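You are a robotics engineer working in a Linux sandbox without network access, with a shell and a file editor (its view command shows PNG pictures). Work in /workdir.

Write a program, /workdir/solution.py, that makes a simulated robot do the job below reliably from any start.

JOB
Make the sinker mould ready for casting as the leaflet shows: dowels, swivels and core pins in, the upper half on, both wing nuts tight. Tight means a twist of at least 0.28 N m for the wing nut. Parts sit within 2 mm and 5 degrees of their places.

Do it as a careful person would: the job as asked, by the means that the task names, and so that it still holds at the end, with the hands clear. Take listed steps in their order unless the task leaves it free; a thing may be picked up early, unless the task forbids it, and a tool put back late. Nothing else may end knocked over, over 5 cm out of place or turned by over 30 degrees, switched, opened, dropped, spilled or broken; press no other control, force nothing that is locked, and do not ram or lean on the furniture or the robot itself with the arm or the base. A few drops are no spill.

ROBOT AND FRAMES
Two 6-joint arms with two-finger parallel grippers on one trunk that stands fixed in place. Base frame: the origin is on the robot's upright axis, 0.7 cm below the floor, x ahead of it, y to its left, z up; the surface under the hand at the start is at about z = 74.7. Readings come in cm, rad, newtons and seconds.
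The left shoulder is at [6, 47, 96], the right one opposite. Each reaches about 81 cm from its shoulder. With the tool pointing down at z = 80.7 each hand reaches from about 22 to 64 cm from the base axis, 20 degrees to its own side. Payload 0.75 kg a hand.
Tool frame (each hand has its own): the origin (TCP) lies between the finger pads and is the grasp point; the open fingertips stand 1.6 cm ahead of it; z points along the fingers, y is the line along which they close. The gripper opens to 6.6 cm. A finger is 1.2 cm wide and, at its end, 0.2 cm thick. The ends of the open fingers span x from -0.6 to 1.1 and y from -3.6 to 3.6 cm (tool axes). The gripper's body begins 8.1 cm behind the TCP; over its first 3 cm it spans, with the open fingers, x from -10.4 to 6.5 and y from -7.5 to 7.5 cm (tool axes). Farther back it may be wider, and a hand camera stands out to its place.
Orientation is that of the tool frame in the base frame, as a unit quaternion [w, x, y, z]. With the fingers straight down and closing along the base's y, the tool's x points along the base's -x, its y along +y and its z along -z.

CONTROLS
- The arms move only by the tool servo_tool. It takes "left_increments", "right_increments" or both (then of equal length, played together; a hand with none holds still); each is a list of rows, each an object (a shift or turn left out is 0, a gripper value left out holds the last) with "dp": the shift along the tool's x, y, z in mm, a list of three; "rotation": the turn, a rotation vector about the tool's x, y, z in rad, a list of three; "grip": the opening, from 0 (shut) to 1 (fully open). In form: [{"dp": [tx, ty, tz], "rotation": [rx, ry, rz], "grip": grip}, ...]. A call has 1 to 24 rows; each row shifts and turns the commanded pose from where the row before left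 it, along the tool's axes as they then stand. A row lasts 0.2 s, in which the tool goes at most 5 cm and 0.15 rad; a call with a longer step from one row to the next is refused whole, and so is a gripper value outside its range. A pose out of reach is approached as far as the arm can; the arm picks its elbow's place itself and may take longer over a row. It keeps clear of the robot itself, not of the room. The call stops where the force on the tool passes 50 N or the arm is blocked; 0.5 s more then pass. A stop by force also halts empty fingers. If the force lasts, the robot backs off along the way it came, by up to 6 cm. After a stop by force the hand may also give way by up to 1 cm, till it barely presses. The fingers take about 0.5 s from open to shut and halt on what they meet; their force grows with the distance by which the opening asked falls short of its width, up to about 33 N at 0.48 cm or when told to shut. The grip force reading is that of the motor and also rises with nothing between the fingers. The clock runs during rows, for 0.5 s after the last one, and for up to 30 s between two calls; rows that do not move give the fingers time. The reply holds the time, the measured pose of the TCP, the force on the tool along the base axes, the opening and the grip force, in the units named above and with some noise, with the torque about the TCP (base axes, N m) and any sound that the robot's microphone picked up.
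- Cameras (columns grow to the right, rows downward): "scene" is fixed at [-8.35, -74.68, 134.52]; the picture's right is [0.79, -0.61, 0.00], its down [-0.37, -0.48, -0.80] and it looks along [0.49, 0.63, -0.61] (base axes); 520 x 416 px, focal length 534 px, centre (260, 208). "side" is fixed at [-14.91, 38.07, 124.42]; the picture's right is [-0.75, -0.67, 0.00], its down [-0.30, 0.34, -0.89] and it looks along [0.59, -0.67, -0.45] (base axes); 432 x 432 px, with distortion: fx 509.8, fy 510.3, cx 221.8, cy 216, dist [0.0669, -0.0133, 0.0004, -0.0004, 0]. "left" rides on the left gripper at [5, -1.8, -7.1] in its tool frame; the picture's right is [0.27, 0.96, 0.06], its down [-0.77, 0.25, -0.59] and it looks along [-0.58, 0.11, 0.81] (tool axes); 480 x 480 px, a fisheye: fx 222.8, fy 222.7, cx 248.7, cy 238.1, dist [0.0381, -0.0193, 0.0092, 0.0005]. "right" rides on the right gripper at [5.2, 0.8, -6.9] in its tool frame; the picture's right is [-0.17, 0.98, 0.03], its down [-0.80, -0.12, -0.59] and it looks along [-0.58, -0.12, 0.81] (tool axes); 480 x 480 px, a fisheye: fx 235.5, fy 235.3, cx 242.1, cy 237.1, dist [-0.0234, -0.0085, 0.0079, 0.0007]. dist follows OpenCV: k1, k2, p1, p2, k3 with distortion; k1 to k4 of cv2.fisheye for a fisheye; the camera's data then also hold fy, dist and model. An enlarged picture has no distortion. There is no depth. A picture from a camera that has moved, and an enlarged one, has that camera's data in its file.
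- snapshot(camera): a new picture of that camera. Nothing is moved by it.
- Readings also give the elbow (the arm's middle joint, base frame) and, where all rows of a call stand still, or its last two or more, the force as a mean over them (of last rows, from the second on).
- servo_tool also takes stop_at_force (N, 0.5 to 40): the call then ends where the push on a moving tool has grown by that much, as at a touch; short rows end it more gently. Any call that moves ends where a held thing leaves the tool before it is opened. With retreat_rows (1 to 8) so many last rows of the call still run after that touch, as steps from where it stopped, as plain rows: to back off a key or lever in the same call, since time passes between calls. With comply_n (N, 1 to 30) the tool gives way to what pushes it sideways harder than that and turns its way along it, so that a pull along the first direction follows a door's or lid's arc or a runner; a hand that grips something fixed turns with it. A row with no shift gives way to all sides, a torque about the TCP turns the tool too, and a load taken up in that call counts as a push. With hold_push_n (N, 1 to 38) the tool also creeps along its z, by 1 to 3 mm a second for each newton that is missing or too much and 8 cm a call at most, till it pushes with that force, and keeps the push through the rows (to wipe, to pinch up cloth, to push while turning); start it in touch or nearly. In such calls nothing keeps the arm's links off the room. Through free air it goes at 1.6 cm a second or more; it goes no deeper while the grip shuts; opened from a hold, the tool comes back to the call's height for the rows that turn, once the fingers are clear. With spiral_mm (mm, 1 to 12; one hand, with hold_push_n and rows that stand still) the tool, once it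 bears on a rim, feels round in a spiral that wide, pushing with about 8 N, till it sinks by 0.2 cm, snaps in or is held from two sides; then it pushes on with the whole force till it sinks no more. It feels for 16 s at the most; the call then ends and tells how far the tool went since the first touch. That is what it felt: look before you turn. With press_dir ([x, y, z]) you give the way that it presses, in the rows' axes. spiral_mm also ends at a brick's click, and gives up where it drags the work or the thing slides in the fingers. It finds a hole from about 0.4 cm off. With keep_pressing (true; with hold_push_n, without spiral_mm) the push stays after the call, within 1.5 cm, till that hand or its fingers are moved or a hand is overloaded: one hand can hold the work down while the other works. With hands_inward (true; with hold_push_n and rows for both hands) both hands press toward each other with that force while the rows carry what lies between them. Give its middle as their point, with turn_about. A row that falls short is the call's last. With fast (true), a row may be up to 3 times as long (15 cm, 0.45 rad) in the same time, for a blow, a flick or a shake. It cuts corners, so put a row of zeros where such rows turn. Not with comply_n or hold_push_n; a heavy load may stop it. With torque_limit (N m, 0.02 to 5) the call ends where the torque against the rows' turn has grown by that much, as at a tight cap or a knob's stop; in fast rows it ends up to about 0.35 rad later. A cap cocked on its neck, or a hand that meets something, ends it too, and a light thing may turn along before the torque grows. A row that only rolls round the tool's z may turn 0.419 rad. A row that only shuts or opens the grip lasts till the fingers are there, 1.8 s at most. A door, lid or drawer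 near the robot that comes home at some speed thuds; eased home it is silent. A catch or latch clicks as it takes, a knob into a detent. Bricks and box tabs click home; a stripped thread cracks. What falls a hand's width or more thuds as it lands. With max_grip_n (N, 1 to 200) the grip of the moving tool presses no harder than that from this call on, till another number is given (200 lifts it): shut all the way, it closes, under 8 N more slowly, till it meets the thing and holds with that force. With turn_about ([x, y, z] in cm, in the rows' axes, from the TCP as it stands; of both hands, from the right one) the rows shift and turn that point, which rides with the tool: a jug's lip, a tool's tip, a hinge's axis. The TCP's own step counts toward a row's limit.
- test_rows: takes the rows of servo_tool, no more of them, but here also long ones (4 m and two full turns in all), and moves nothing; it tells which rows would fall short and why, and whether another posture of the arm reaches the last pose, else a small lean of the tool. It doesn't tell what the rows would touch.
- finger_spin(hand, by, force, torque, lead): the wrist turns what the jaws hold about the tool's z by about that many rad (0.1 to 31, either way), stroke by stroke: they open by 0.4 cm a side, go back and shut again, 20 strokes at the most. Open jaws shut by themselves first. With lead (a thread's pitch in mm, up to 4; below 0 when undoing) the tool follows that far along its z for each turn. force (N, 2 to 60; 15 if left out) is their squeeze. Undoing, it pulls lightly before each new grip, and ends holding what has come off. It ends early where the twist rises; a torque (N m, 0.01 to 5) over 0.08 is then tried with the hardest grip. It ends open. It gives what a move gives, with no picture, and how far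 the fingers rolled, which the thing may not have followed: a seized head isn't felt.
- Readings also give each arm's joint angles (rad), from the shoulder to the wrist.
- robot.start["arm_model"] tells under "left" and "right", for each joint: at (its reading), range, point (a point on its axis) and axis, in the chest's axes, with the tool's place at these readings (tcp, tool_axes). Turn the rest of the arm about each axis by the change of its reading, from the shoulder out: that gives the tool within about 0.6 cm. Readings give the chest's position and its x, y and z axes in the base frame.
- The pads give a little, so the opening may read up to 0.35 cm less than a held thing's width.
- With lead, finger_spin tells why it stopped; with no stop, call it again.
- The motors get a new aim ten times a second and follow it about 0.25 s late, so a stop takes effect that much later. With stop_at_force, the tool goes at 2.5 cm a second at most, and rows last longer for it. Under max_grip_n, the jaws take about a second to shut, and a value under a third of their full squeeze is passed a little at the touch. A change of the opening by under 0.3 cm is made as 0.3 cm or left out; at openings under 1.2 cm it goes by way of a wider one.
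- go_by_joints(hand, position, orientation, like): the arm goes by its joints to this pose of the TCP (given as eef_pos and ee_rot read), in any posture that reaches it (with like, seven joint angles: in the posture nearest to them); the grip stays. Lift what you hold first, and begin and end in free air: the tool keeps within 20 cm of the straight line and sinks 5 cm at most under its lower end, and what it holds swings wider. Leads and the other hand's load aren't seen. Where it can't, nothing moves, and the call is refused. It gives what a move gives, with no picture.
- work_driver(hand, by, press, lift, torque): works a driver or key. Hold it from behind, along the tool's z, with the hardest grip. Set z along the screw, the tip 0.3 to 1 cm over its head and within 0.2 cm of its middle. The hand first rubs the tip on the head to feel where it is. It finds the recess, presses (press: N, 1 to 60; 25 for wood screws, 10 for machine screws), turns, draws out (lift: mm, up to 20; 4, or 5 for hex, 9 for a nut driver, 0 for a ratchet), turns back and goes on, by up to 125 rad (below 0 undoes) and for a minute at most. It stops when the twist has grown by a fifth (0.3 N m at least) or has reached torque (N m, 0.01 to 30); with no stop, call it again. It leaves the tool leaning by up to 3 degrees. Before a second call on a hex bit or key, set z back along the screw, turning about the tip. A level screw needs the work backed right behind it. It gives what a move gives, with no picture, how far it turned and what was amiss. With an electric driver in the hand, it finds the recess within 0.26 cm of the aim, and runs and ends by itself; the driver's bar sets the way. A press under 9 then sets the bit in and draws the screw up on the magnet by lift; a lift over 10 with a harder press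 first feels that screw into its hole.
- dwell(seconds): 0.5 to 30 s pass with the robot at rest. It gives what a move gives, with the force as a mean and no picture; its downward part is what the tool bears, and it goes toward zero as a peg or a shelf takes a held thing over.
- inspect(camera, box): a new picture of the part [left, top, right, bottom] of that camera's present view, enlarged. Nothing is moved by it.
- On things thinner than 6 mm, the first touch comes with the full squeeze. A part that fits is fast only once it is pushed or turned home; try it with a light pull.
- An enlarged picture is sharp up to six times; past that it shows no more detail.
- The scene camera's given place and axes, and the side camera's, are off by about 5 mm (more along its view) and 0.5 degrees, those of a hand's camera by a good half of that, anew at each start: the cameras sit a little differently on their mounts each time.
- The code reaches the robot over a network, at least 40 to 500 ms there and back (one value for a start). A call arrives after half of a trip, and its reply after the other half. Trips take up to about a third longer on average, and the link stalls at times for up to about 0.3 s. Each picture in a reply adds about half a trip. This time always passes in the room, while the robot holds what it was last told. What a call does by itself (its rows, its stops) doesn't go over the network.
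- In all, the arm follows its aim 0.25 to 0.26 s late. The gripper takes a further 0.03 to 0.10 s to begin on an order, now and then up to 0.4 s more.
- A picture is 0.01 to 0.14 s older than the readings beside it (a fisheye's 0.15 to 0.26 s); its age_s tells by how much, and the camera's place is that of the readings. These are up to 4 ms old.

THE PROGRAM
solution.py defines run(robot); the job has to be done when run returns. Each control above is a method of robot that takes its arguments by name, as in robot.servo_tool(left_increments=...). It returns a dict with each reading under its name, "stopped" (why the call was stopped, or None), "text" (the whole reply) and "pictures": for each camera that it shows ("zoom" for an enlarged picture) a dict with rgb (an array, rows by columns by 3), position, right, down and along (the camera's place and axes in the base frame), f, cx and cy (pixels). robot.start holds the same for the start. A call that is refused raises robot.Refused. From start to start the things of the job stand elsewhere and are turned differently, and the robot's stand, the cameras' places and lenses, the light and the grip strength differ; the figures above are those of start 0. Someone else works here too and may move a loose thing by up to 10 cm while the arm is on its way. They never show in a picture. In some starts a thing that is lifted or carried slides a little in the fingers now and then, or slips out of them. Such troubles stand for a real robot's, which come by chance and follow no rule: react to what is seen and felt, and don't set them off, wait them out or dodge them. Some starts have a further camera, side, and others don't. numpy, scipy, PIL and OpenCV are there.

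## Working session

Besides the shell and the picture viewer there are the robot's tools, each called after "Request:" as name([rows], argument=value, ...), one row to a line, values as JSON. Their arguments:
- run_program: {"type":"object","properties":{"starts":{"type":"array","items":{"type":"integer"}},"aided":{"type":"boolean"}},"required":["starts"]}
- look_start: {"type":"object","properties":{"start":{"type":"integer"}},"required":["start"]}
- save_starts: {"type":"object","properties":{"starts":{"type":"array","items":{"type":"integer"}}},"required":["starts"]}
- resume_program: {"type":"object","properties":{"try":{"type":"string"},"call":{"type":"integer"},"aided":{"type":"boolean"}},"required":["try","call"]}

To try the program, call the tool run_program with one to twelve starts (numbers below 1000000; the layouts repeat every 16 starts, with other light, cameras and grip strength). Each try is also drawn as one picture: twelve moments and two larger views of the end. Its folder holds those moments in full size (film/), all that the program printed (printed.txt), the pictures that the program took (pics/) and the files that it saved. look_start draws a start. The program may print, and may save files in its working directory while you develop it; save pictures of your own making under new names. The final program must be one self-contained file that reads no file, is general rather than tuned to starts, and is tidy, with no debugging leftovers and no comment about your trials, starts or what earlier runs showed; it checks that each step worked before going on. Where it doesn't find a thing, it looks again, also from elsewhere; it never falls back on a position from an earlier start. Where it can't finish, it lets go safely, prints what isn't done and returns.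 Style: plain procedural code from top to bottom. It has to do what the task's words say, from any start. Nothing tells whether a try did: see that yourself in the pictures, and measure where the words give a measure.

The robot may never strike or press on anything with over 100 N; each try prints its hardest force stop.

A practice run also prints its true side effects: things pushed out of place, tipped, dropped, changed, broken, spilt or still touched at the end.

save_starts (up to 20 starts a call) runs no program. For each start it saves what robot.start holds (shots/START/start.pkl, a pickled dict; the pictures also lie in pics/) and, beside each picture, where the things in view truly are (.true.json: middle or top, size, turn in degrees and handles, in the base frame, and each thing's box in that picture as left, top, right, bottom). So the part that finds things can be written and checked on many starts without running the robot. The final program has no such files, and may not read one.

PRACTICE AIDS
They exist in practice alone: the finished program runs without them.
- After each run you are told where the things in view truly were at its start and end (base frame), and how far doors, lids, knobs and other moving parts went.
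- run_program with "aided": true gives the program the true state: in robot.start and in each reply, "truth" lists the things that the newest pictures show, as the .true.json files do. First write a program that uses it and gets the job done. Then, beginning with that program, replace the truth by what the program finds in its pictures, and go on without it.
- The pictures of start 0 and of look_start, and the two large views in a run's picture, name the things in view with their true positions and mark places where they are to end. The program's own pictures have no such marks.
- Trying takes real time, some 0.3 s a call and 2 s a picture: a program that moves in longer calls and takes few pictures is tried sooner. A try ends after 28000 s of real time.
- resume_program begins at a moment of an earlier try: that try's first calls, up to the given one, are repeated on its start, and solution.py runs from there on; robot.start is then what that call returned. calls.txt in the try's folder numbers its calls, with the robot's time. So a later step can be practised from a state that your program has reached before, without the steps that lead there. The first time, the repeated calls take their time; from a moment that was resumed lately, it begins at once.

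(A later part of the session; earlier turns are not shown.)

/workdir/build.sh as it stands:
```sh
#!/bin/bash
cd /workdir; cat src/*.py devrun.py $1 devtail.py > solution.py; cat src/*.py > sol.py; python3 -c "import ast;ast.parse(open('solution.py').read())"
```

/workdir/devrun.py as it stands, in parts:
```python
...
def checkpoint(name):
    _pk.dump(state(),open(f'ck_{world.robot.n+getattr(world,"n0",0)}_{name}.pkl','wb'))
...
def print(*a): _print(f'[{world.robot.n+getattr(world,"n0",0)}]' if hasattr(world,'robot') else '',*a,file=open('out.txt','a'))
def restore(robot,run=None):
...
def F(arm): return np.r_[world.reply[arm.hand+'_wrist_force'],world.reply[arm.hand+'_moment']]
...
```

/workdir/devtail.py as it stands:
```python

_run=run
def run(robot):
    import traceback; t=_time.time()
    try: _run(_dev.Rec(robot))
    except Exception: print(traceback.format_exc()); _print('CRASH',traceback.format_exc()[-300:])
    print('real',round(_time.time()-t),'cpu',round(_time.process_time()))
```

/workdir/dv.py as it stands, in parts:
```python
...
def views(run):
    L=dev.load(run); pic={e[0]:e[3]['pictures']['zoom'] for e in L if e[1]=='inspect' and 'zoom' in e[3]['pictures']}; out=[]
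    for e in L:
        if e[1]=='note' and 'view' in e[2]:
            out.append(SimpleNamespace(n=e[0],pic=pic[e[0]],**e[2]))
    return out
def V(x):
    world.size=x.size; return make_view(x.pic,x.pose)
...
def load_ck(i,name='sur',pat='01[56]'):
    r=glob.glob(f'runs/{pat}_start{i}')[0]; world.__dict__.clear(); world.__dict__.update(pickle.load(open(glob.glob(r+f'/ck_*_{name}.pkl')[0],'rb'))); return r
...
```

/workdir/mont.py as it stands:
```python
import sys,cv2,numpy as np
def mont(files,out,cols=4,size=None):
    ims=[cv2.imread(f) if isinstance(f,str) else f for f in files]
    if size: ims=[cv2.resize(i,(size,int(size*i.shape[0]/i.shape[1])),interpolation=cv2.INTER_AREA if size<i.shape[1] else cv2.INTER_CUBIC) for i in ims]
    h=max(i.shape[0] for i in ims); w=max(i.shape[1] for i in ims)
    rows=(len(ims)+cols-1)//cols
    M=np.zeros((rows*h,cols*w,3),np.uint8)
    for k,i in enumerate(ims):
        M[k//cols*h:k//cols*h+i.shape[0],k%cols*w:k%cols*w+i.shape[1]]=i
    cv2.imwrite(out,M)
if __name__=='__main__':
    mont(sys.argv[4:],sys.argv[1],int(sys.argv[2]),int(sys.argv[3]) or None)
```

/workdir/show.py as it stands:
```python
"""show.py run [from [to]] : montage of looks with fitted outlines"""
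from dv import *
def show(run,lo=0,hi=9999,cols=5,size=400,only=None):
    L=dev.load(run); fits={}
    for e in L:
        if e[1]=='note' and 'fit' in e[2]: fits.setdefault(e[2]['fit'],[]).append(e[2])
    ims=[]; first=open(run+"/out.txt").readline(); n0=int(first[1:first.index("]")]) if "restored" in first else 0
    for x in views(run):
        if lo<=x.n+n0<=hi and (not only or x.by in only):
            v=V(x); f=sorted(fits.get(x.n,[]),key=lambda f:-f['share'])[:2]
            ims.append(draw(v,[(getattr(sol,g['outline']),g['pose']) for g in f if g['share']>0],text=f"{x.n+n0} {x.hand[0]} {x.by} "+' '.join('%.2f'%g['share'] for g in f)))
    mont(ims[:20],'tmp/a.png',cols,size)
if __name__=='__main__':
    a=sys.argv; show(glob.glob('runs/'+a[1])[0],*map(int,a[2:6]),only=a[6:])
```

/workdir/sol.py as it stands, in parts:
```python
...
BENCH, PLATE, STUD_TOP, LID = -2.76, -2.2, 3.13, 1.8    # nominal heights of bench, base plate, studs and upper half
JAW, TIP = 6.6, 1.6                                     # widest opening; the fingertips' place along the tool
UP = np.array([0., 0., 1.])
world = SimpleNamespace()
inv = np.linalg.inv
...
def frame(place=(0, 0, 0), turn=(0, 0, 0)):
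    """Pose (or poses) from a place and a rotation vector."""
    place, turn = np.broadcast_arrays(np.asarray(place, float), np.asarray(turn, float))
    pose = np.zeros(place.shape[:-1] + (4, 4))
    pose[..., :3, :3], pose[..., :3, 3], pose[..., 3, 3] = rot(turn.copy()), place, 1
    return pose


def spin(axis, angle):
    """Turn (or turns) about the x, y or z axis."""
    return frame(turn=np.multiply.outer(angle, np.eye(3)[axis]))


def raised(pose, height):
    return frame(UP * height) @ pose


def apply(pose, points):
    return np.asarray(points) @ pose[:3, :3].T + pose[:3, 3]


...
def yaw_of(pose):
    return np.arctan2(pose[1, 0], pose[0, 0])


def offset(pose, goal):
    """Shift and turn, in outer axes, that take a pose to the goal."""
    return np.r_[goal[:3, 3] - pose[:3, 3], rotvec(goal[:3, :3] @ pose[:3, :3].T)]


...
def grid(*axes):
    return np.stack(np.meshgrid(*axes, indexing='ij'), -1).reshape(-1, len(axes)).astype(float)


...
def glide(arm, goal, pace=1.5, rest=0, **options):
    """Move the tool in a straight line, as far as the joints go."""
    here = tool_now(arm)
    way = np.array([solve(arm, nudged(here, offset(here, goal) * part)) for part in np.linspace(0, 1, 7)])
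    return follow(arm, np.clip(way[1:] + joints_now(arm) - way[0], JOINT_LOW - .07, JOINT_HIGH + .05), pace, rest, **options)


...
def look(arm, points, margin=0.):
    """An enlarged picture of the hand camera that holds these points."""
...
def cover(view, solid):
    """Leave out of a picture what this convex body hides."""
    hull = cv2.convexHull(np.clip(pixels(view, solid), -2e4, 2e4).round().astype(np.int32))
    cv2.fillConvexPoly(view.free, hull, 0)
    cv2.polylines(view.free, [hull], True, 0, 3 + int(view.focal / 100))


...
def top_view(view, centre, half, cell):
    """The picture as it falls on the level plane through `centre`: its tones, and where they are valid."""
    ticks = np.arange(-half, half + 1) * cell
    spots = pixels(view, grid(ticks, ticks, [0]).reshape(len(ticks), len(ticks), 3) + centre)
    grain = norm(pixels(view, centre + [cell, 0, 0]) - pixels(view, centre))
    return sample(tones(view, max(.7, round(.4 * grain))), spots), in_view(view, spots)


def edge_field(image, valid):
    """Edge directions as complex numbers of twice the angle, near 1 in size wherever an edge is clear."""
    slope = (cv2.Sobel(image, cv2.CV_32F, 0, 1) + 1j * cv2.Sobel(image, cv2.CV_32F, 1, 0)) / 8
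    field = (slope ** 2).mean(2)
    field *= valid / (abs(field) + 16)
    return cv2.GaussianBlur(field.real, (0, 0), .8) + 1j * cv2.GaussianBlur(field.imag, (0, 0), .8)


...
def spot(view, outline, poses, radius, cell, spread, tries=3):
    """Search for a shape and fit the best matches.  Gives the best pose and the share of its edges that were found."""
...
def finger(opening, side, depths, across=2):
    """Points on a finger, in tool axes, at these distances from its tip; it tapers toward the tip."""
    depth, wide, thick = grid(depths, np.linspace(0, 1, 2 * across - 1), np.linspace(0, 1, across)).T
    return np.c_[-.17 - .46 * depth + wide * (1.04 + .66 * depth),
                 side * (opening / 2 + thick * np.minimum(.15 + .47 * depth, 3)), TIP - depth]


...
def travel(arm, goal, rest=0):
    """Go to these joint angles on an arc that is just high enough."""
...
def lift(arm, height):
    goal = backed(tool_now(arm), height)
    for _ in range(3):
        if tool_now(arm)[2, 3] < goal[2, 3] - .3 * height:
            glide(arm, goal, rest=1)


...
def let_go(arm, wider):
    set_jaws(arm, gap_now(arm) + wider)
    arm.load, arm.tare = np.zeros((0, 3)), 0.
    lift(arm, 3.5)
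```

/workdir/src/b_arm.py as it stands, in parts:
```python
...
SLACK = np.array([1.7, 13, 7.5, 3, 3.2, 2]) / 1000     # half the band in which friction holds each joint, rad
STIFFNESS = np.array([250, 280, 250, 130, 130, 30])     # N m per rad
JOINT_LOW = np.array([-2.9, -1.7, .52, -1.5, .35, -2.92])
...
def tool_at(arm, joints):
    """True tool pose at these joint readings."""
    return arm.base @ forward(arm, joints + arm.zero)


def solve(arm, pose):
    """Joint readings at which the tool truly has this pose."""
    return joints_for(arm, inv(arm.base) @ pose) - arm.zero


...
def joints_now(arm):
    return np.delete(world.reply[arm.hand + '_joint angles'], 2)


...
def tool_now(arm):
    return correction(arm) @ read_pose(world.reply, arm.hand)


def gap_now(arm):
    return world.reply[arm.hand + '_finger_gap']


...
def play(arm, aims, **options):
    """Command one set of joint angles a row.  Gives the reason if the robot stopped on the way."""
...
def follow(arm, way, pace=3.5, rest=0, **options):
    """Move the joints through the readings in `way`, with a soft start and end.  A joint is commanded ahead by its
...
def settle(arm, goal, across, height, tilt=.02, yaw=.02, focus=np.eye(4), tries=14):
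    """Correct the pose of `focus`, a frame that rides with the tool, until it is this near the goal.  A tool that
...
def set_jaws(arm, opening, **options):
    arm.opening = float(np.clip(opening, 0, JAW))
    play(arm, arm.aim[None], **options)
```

Request:
resume_program(try="027_start0", call=426)

```text
start 0: the program ran to its end; ended at 633 s after 13 calls; force stops 0; side effects: none; picture: runs/028_start0/film.png
truly, at the start (base frame, cm): upper mould half middle [39.0, 8.0, 75.5], turned 17.0 degrees; black dowel pin middle [32.4, -3.9, 76.1], turned -64.0 degrees; black dowel pin middle [45.1, -43.2, 76.1], turned -10.0 degrees; brass swivel middle [32.4, -8.0, 75.1], turned 121.0 degrees; brass swivel middle [39.0, 2.5, 75.1], turned -68.0 degrees; brass swivel middle [44.6, -25.8, 75.1], turned 66.0 degrees; red core pin middle [40.9, -30.7, 75.3], turned -97.0 degrees; red core pin middle [33.3, -47.1, 75.3], turned 170.0 degrees; wing nut middle [33.0, -12.7, 75.6], turned 6.0 degrees; wing nut middle [36.2, -41.1, 75.6], turned 156.0 degrees; dowel block middle [47.8, -33.5, 75.3], turned -137.0 degrees; red hook tin middle [36.9, -66.7, 75.5], turned -58.0 degrees; leaflet middle [68.4, -22.9, 87.9], turned -88.0 degrees
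truly, at the end (base frame, cm): upper mould half middle [45.9, -12.5, 78.1], turned -93.0 degrees; black dowel pin middle [47.3, -19.5, 77.4], turned 12.0 degrees; brass swivel middle [44.1, -12.4, 77.3], turned 87.0 degrees; brass swivel middle [44.5, -7.0, 77.3], turned -91.0 degrees; brass swivel middle [43.6, -17.9, 77.3], turned 86.0 degrees; red core pin middle [44.4, -9.7, 77.3], turned -94.0 degrees; red core pin middle [44.1, -15.2, 77.3], turned -92.0 degrees; wing nut middle [33.0, -12.7, 75.6], turned 6.0 degrees; wing nut middle [45.5, -20.5, 80.6], turned -98.0 degrees; dowel block middle [47.8, -33.5, 75.3], turned -137.0 degrees; leaflet middle [68.4, -22.9, 87.9], turned -88.0 degrees; silver thumb nut middle [42.3, 46.3, 75.6], turned -74.0 degrees; silver thumb nut middle [48.7, 45.4, 75.6], turned -74.0 degrees; washer rest middle [51.9, 60.5, 75.3], turned -93.0 degrees; boat reel frame middle [49.8, 77.9, 79.3], turned -93.0 degrees
```

```bash
cd /workdir && grep -v settle runs/028_start0/out.txt | cut -c1-220;  python3 show.py 028_start0 300 600 5 300
```

```text
[426] restored /workdir/runs/027_start0/ck_426_nut2.pkl 0.02
[430] nut [-0.037  0.034  2.473] 137.5 0.84
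[434] crank [-1.236 -0.207  0.357] [2.8  4.3  0.1  0.01 0.1  0.  ] 624.4
[435] crank [ 2.073  1.26  -0.159] [-2.1  -5.4   1.8   0.04 -0.07 -0.03] 627.8
[436] STOP stopped in row 10 (right hand): the force on the tool changed by as much as was asked; the commanded pose now lies on the row's line, as far along as the tool got []
[436] crank [ 3.572 -1.203 -0.031] [ 0.9   0.3   0.5  -0.01  0.09  0.01] 630.4
[439] nut [ 0.062 -0.005  2.432] 174.9 0.75
[439] real 15 cpu 0
```

View /workdir/tmp/a.png

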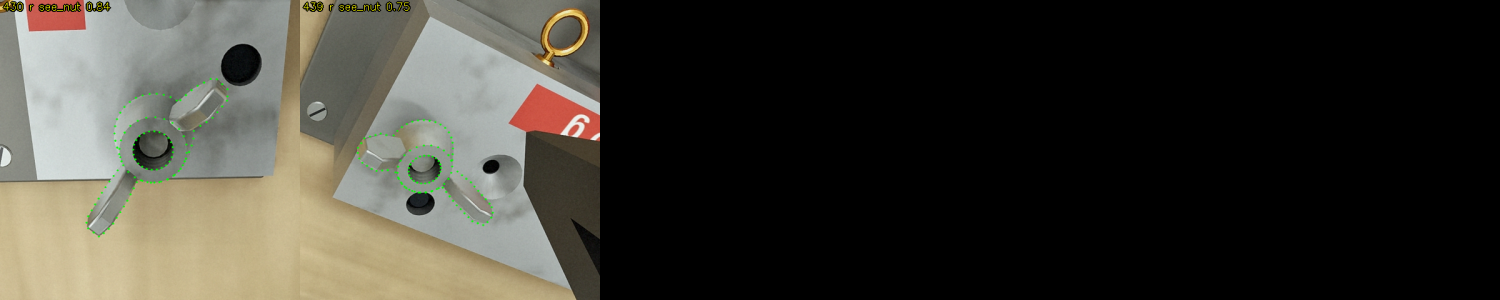

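```bash
cd /workdir
sed -i 's/STIFFNESS = np.array(\[250, 280, 250, 130, 130, 30\])     #/STIFFNESS = np.array([45, 280, 250, 130, 130, 10])      #/' src/b_arm.py; rm runs/028*/ck_*
cat > x5.py <<'E'
def see_nut(arm,axis,z):
    v=look(arm,grid([-2.2,2.2],[-2.2,2.2],[-.5,2.3])+[*axis,z])
    P,s=spot(v,nut_outline,frame([*axis,z])@spin(2,np.radians(np.arange(0,180,6))),.4,.08,[.1,.1,.5,.01,.01,.2])
    print('nut',P[:3,3]-[*axis,0],round(np.degrees(yaw_of(P)),1),round(s,2)); return P
def roll(arm,angle,step=.4,**o):
    return play(arm,arm.aim+np.outer(np.linspace(0,1,2+int(abs(angle)/step))[1:],[0,0,0,0,0,angle]),**o)
def run(robot):
    restore(robot); arm=world.arms[1]; focus,goal=world.dev; axis=goal[:2,3]; size=world.size
    let_go(arm,1); set_jaws(arm,2.3*size); N=see_nut(arm,axis,2.55)
    hub=frame([0,0,TIP-.4]); d=goal[:3,3]-apply(arm.base,arm.shoulder); az=np.arctan2(d[1],d[0]); R=spin(2,az)@spin(1,np.pi-.38)
    def go(z,**o):
        q=solve(arm,frame([*axis,z+1.1*size])@R@inv(hub)); q[5]=joints_now(arm)[5]; follow(arm,q[None],1.5,**o); return tool_at(arm,q)
    z=N[2,3]; go(z+2.4)
    for stroke in range(20):
        T=tool_now(arm); w=T[:3,:3].T@N[:3,0]; q6=joints_now(arm)[5]; a=(q6+arm.sign*np.arctan2(w[1],w[0])+2.9)%np.pi-2.9
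        roll(arm,a-q6); G=go(z+1.3); G=go(z); settle(arm,G@hub,.25,.25,.05,.2,hub,4); print('in',offset(G@hub,tool_now(arm)@hub)[:3],F(arm))
        if z<1.85: world.dev=axis,z,R; checkpoint('last')
        st=roll(arm,2.9-a,.4 if z>1.85 else .08,torque_limit=.25); print('rolled',joints_now(arm)[5],offset(G@hub,tool_now(arm)@hub)[:3],F(arm),gap_now(arm),world.reply['time_s'])
        if st and z<1.85: break
        go(z+2.4,rest=1); N=see_nut(arm,axis,z-.06); z=.5*(z-.06+N[2,3])
    world.dev=axis,z,R; checkpoint('down')
E
./build.sh x5.py
```

```text
(no output)
```

Request:
resume_program(try="027_start0", call=426)

```text
start 0: the program ran to its end; ended at 739 s after 87 calls; force stops 0; side effects: the hand isn't clear of mould nut; picture: runs/029_start0/film.png
truly, at the start (base frame, cm): upper mould half middle [39.0, 8.0, 75.5], turned 17.0 degrees; black dowel pin middle [32.4, -3.9, 76.1], turned -64.0 degrees; black dowel pin middle [45.1, -43.2, 76.1], turned -10.0 degrees; brass swivel middle [32.4, -8.0, 75.1], turned 121.0 degrees; brass swivel middle [39.0, 2.5, 75.1], turned -68.0 degrees; brass swivel middle [44.6, -25.8, 75.1], turned 66.0 degrees; red core pin middle [40.9, -30.7, 75.3], turned -97.0 degrees; red core pin middle [33.3, -47.1, 75.3], turned 170.0 degrees; wing nut middle [33.0, -12.7, 75.6], turned 6.0 degrees; wing nut middle [36.2, -41.1, 75.6], turned 156.0 degrees; dowel block middle [47.8, -33.5, 75.3], turned -137.0 degrees; red hook tin middle [36.9, -66.7, 75.5], turned -58.0 degrees; leaflet middle [68.4, -22.9, 87.9], turned -88.0 degrees
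truly, at the end (base frame, cm): upper mould half middle [45.9, -12.5, 78.1], turned -93.0 degrees; black dowel pin middle [47.3, -19.5, 77.4], turned 12.0 degrees; brass swivel middle [44.1, -12.4, 77.3], turned 87.0 degrees; brass swivel middle [44.5, -7.0, 77.3], turned -91.0 degrees; brass swivel middle [43.6, -17.9, 77.3], turned 86.0 degrees; red core pin middle [44.4, -9.7, 77.3], turned -94.0 degrees; red core pin middle [44.1, -15.2, 77.3], turned -92.0 degrees; wing nut middle [33.0, -12.7, 75.6], turned 6.0 degrees; wing nut middle [45.5, -20.5, 79.9], turned 36.0 degrees; dowel block middle [47.8, -33.5, 75.3], turned -137.0 degrees; leaflet middle [68.4, -22.9, 87.9], turned -88.0 degrees; silver thumb nut middle [42.3, 46.3, 75.6], turned -74.0 degrees; silver thumb nut middle [48.7, 45.4, 75.6], turned -74.0 degrees; washer rest middle [51.9, 60.5, 75.3], turned -93.0 degrees; boat reel frame middle [49.8, 77.9, 79.3], turned -93.0 degrees
```

```bash
cd /workdir && grep -v settle runs/029_start0/out.txt | cut -c1-160;  python3 show.py 029_start0 300 600 6 250
```

```text
[426] restored /workdir/runs/027_start0/ck_426_nut2.pkl 0.02
[430] nut [-0.043  0.024  2.525] 137.6 0.79
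[434] in [0.022 0.182 0.031] [ 0.9  -0.3   1.   -0.02  0.09 -0.02]
[435] rolled 2.892 [-0.093 -0.117  0.199] [-7.6  -4.2  14.8  -0.29 -0.12  0.  ] 2.29 621.3
[437] nut [-0.038  0.044  2.492] 6.1 0.81
[440] in [ 0.065 -0.026  0.051] [-0.9   0.    1.3  -0.08  0.02  0.07]
[441] rolled 2.89 [-0.207 -0.158  0.214] [-6.3  -5.3  14.1  -0.31  0.    0.  ] 2.29 630.3
[443] nut [-0.036  0.056  2.413] 8.6 0.77
[446] in [-0.105 -0.091  0.056] [ 1.6   0.3   0.8  -0.05  0.1   0.01]
[447] rolled 2.925 [-0.861 -0.108  0.188] [ 0.8   3.4   5.    0.09 -0.12  0.01] 2.08 640.3
[449] nut [-0.015  0.064  2.377] -6.6 0.76
[452] in [ 0.015  0.149 -0.114] [ 0.7  -0.3   0.9  -0.04  0.09  0.  ]
[453] rolled 2.869 [-0.695 -0.135 -0.047] [ 2.4   2.3   5.2  -0.11 -0.14  0.04] 2.2 649.2
[454] STOP stopped in row 3 (right hand): the held thing left the tool; the commanded pose is now the measured one []
[455] nut [0.092 0.06  2.521] 33.6 0.77
[458] in [ 0.227  0.033 -0.156] [ 0.9  -0.7   0.5  -0.03  0.08 -0.01]
[459] rolled 2.887 [-0.711 -0.134 -0.144] [ 3.3   5.    6.8  -0.15 -0.13  0.05] 2.23 658.2
[460] STOP stopped in row 3 (right hand): the held thing left the tool; the commanded pose is now the measured one []
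[461] nut [0.013 0.049 2.399] 36.8 0.82
[464] in [-0.008 -0.054 -0.073] [ 0.5   0.2   0.8  -0.05  0.03  0.02]
[465] rolled 2.887 [-0.538 -0.17  -0.079] [ 1.5   3.6   3.7  -0.13 -0.07  0.09] 2.2 667.3
[467] nut [-0.017  0.073  2.218] 20.8 0.75
[470] in [ 0.021 -0.129  0.022] [ 0.    0.    1.2  -0.04  0.05  0.04]
[471] rolled 2.915 [-0.403 -0.19   0.015] [ 0.7   0.2   1.    0.01 -0.02  0.  ] 2.17 676.5
[473] nut [-0.026  0.054  2.129] 12.8 0.73
[476] in [ 0.048  0.089 -0.045] [ 0.7  -0.4   1.2  -0.06  0.08 -0.01]
[477] rolled 2.897 [-0.635 -0.149 -0.026] [ 2.3   4.4   4.6   0.03 -0.18  0.06] 2.2 686.0
[478] STOP stopped in row 3 (right hand): the held thing left the tool; the commanded pose is now the measured one []
[479] nut [-0.014  0.085  2.072] 26.3 0.76
[482] in [0.077 0.061 0.029] [-0.8   0.1   1.   -0.09  0.04  0.01]
[483] rolled 2.882 [-0.674 -0.149 -0.017] [ 2.7   3.6   4.3  -0.08 -0.01  0.03] 2.2 694.9
[484] STOP stopped in row 3 (right hand): the held thing left the tool; the commanded pose is now the measured one []
[485] nut [0.06  0.075 2.12 ] 28.8 0.84
[488] in [-0.011  0.008 -0.01 ] [-0.6  -0.2   1.   -0.05  0.06  0.01]
[489] rolled 2.897 [-0.54  -0.137 -0.045] [ 2.5   1.7   4.4  -0.07  0.01  0.04] 2.17 703.8
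[491] nut [-0.026  0.066  1.882] 16.1 0.77
[494] in [0.103 0.028 0.137] [ 1.6  -0.5   1.4  -0.04  0.09 -0.02]
[495] rolled 2.892 [-0.512 -0.221  0.061] [ 2.8   3.    5.1  -0.1  -0.04  0.07] 2.2 713.1
[496] STOP stopped in row 3 (right hand): the held thing left the tool; the commanded pose is now the measured one []
[497] nut [0.099 0.09  2.078] 23.8 0.76
[500] in [0.07  0.085 0.002] [ 0.3  -0.5   0.8  -0.06  0.05  0.04]
[501] rolled 2.894 [-0.497 -0.174 -0.034] [ 2.8   3.1   6.5  -0.14 -0.17  0.06] 2.2 721.9
[503] nut [-0.027  0.072  1.827] 19.5 0.71
[506] in [ 0.06   0.07  -0.042] [-0.3   0.5   1.   -0.05  0.1  -0.01]
[507] STOP stopped in row 8 (right hand): the torque grew by the amount asked; the commanded pose is now the measured one []
[507] rolled 0.965 [ 0.003 -0.622 -0.253] [-14.9   -5.4   12.8    0.6    0.19  -0.55] 2.23 730.5
[509] nut [-0.004 -0.01   1.75 ] 131.4 0.76
[512] in [-0.159 -0.02  -0.028] [-2.   -0.7   0.6  -0.08  0.07  0.03]
[513] STOP stopped in row 14 (right hand): the torque grew by the amount asked; the commanded pose is now the measured one []
[513] rolled 0.784 [0.006 0.487 0.057] [-1.4  -0.4   0.2   0.01 -0.03  0.05] 2.11 739.0
[513] real 92 cpu 1
```

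View /workdir/tmp/a.png

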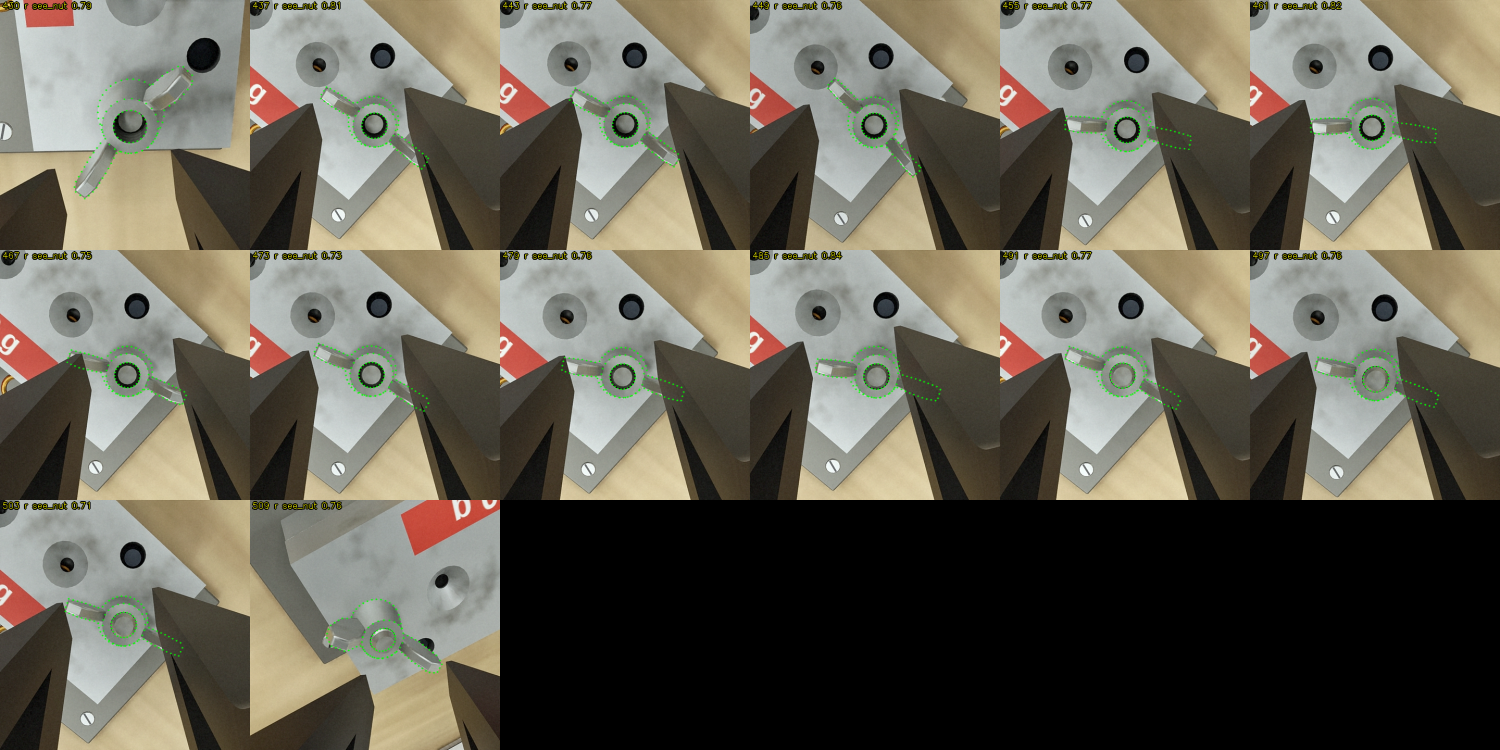

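```bash
cd /workdir && cat > x5.py <<'E'
def see_nut(arm,axis,z):
    v=look(arm,grid([-2.2,2.2],[-2.2,2.2],[-.5,2.3])+[*axis,z])
    P,s=spot(v,nut_outline,frame([*axis,z])@spin(2,np.radians(np.arange(0,180,6))),.4,.08,[.1,.1,.5,.01,.01,.2])
    print('nut',P[:3,3]-[*axis,0],round(np.degrees(yaw_of(P)),1),round(s,2)); return P
def roll(arm,angle,step=.4,**o):
    return play(arm,arm.aim+np.outer(np.linspace(0,1,2+int(abs(angle)/step))[1:],[0,0,0,0,0,angle]),**o)
def run(robot):
    restore(robot); arm=world.arms[1]; axis,z,R=world.dev; size=world.size; z=LID*size
    hub=frame([.3,0,TIP-.4]); d=np.r_[axis,0]-apply(arm.base,arm.shoulder); az=np.arctan2(d[1],d[0]); R=spin(2,az)@spin(1,np.pi)
    lift(arm,3); N=see_nut(arm,axis,z)
    G=min([frame([*axis,z+.75*size])@spin(2,yaw_of(N)+a)@spin(1,np.pi)@inv(hub) for a in (0,np.pi)],key=lambda G:solve(arm,G)[5])
    travel(arm,solve(arm,raised(G,2.4)),1); N=see_nut(arm,axis,z); glide(arm,G); settle(arm,G,.1,.15); set_jaws(arm,0)
    for i in range(22):
        st=roll(arm,.08,.03); print('rolled',joints_now(arm)[5],(arm.aim-joints_now(arm))[5].round(3),offset(G@hub,tool_now(arm)@hub)[:3],F(arm),gap_now(arm),world.reply['text'].split('\n')[-1][:80],[k for k in world.reply if 'sound' in k or 'hear' in k])
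        see_nut(arm,axis,z)
        if gap_now(arm)>2.4: break
    roll(arm,-.6); let_go(arm,1); see_nut(arm,axis,z); lift(arm,8)
E
./build.sh x5.py
```

```text
(no output)
```

Request:
resume_program(try="029_start0", call=513)

```text
start 0: the program ran to its end; ended at 782 s after 55 calls; force stops 0; side effects: none; picture: runs/030_start0/film.png
truly, at the start (base frame, cm): upper mould half middle [39.0, 8.0, 75.5], turned 17.0 degrees; black dowel pin middle [32.4, -3.9, 76.1], turned -64.0 degrees; black dowel pin middle [45.1, -43.2, 76.1], turned -10.0 degrees; brass swivel middle [32.4, -8.0, 75.1], turned 121.0 degrees; brass swivel middle [39.0, 2.5, 75.1], turned -68.0 degrees; brass swivel middle [44.6, -25.8, 75.1], turned 66.0 degrees; red core pin middle [40.9, -30.7, 75.3], turned -97.0 degrees; red core pin middle [33.3, -47.1, 75.3], turned 170.0 degrees; wing nut middle [33.0, -12.7, 75.6], turned 6.0 degrees; wing nut middle [36.2, -41.1, 75.6], turned 156.0 degrees; dowel block middle [47.8, -33.5, 75.3], turned -137.0 degrees; red hook tin middle [36.9, -66.7, 75.5], turned -58.0 degrees; leaflet middle [68.4, -22.9, 87.9], turned -88.0 degrees
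truly, at the end (base frame, cm): upper mould half middle [45.9, -12.5, 78.1], turned -93.0 degrees; black dowel pin middle [48.0, -5.8, 77.4], turned -77.0 degrees; black dowel pin middle [47.3, -19.5, 77.4], turned 12.0 degrees; brass swivel middle [44.1, -12.4, 77.3], turned 87.0 degrees; brass swivel middle [44.5, -7.0, 77.3], turned -91.0 degrees; brass swivel middle [43.6, -17.9, 77.3], turned 86.0 degrees; red core pin middle [44.4, -9.7, 77.3], turned -94.0 degrees; red core pin middle [44.1, -15.2, 77.3], turned -92.0 degrees; wing nut middle [33.0, -12.7, 75.6], turned 6.0 degrees; wing nut middle [45.5, -20.5, 79.9], turned -14.0 degrees; dowel block middle [47.8, -33.5, 75.3], turned -137.0 degrees; leaflet middle [68.4, -22.9, 87.9], turned -88.0 degrees; silver thumb nut middle [42.3, 46.3, 75.6], turned -74.0 degrees; silver thumb nut middle [48.7, 45.4, 75.6], turned -74.0 degrees; washer rest middle [51.9, 60.5, 75.3], turned -93.0 degrees; boat reel frame middle [49.8, 77.9, 79.3], turned -93.0 degrees
```

```bash
cd /workdir && grep -v settle runs/030_start0/out.txt | cut -c1-190
```

```text
[513] restored /workdir/runs/029_start0/ck_513_down.pkl 0.01
[515] nut [ 0.021 -0.018  1.769] 128.9 0.74
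[517] nut [0.038 0.04  1.743] 129.1 0.74
[520] rolled 0.017 0.02 [ 0.014  0.063 -0.083] [ 1.   -2.2   9.5  -0.01  0.01  0.12] 1.4 stops so far: 3 []
[521] nut [ 0.047 -0.006  1.732] 128.7 0.78
[522] rolled 0.103 0.014 [ 0.023  0.071 -0.083] [ 0.7  -1.5   8.8  -0.02  0.02  0.09] 1.4 stops so far: 3 []
[523] nut [0.039 0.03  1.74 ] 128.8 0.8
[524] rolled 0.171 0.026 [ 0.033  0.084 -0.112] [ 2.    0.3   8.9  -0.08  0.09  0.14] 1.4 stops so far: 3 []
[525] nut [0.029 0.027 1.742] 129.0 0.78
[526] rolled 0.25 0.027 [ 0.029  0.094 -0.112] [ 1.4  -0.1   8.9   0.    0.06  0.17] 1.4 stops so far: 3 []
[527] nut [0.045 0.025 1.722] 128.9 0.78
[528] rolled 0.326 0.031 [ 0.027  0.097 -0.112] [ 1.4  -0.1   9.3  -0.04  0.05  0.19] 1.4 stops so far: 3 []
[529] nut [0.034 0.001 1.736] 129.0 0.8
[530] rolled 0.414 0.023 [ 0.012  0.101 -0.102] [ 0.   -2.1   8.7  -0.02  0.02  0.12] 1.4 stops so far: 3 []
[531] nut [0.034 0.007 1.746] 128.9 0.8
[532] rolled 0.485 0.032 [ 0.012  0.108 -0.102] [-1.5  -2.8   7.3   0.    0.03  0.18] 1.4 stops so far: 3 []
[533] nut [0.024 0.003 1.753] 129.0 0.78
[534] rolled 0.538 0.059 [ 0.011  0.078 -0.103] [-1.1  -2.    8.4  -0.22 -0.19  0.4 ] 1.4 stops so far: 3 []
[535] nut [0.048 0.022 1.719] 129.1 0.75
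[536] rolled 0.628 0.049 [ 0.017  0.05  -0.084] [-0.6  -3.6   9.1  -0.31  0.1   0.33] 1.43 stops so far: 3 []
[537] nut [0.011 0.009 1.753] 126.4 0.72
[538] rolled 0.709 0.048 [ 0.014  0.031 -0.074] [-3.   -4.6  12.6  -0.28  0.07  0.33] 1.43 stops so far: 3 []
[539] nut [0.    0.    1.691] 0.0 0.0
[540] rolled 0.785 0.052 [ 0.015  0.005 -0.065] [-3.6  -5.3  11.7  -0.12  0.12  0.41] 1.43 stops so far: 3 []
[541] nut [0.    0.    1.691] 0.0 0.0
[542] rolled 0.857 0.06 [ 0.008 -0.024 -0.085] [-5.8  -5.6  11.6   0.03  0.1   0.5 ] 1.43 stops so far: 3 []
[543] nut [0.    0.    1.691] 0.0 0.0
[544] rolled 0.925 0.072 [ 0.006 -0.037 -0.074] [-6.3  -6.5  11.6   0.16  0.05  0.58] 1.46 stops so far: 3 []
[545] nut [0.    0.    1.691] 0.0 0.0
[546] rolled 1.0 0.077 [ 0.008 -0.05  -0.065] [-4.5  -6.4   8.3   0.09 -0.04  0.58] 1.49 stops so far: 3 []
[547] nut [0.016 0.019 1.722] 107.1 0.83
[548] rolled 1.079 0.078 [-0.005 -0.05  -0.045] [-6.8  -7.8   7.5   0.33 -0.07  0.62] 1.49 stops so far: 3 []
[549] nut [0.015 0.015 1.739] 102.8 0.83
[550] rolled 1.161 0.076 [ 0.006 -0.05  -0.005] [-7.   -8.5   7.1   0.33 -0.11  0.65] 1.49 stops so far: 3 []
[551] nut [ 0.004 -0.003  1.722] 98.1 0.79
[552] rolled 1.237 0.08 [-0.004 -0.038  0.004] [-6.4  -5.8   7.8   0.15 -0.15  0.74] 1.49 stops so far: 3 []
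[553] nut [0.003 0.01  1.731] 93.7 0.8
[554] rolled 1.3 0.097 [ 0.002 -0.012  0.003] [-3.4  -5.4  14.7  -0.16  0.43  0.77] 1.49 stops so far: 3 []
[555] nut [-0.015  0.012  1.726] 90.2 0.8
[556] rolled 1.377 0.1 [-0.011 -0.035  0.022] [-6.4  -8.6  14.5   0.17  0.02  0.78] 1.49 stops so far: 3 []
[557] nut [-0.003  0.027  1.724] 86.8 0.8
[558] rolled 1.408 0.149 [-0.001 -0.038  0.03 ] [-6.8  -7.7  11.    0.13 -0.01  1.31] 1.49 stops so far: 3 []
[559] nut [-0.01   0.026  1.737] 85.8 0.77
[560] rolled 1.457 0.18 [-0.001 -0.04   0.03 ] [-5.5  -8.3  11.2   0.04 -0.28  1.54] 1.49 stops so far: 3 []
[561] nut [0.002 0.02  1.714] 83.3 0.79
[562] rolled 1.524 0.193 [-0.013 -0.044  0.02 ] [-5.2  -8.1  12.6  -0.13 -0.14  1.65] 1.52 stops so far: 3 []
[563] nut [-0.01   0.028  1.734] 79.9 0.79
[567] nut [ 0.021 -0.     1.718] 79.0 0.84
[568] real 69 cpu 3
```

```bash
cd /workdir
cat > t15.py <<'E'
from dv import *
ims=[]
for i in (0,3,4,6,8,10,11,12):
    r=load_ck(i); best=None; free=np.zeros((321,321),bool); mos=np.zeros((321,321,3)); 
    for x in views(r):
        if isinstance(x.tag,tuple):
            v=V(x)
            for side in (-1, 1):
                cover(v, apply(x.tool, finger(x.gap, side, [-.04, 4.5])))
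            im,valid=top_view(v,UP*BENCH*world.size,160,.25)
            hue=im/im.mean(2,keepdims=True); ref=np.median(hue[valid],axis=0)
            e=abs(edge_field(im,valid))
            free|=valid&(e<.2)&(abs(hue-ref).max(2)<.06); mos[valid]=im[valid]**2/256
    o=mos.copy(); o[~free]=o[~free]*.5+[0,0,127]
    for p in apply(world.base,[[30,0,0],[36,22,0],[36,-22,0],[14,0,0]]): cv2.circle(o,(int(p[1]*4+160),int(p[0]*4+160)),3,(255,0,0),-1)
    ims.append(np.rot90(o.astype(np.uint8))[:,:,::-1].copy())
mont(ims,'tmp/a.png',4,420)
E
python3 t15.py
```

```text
(no output)
```

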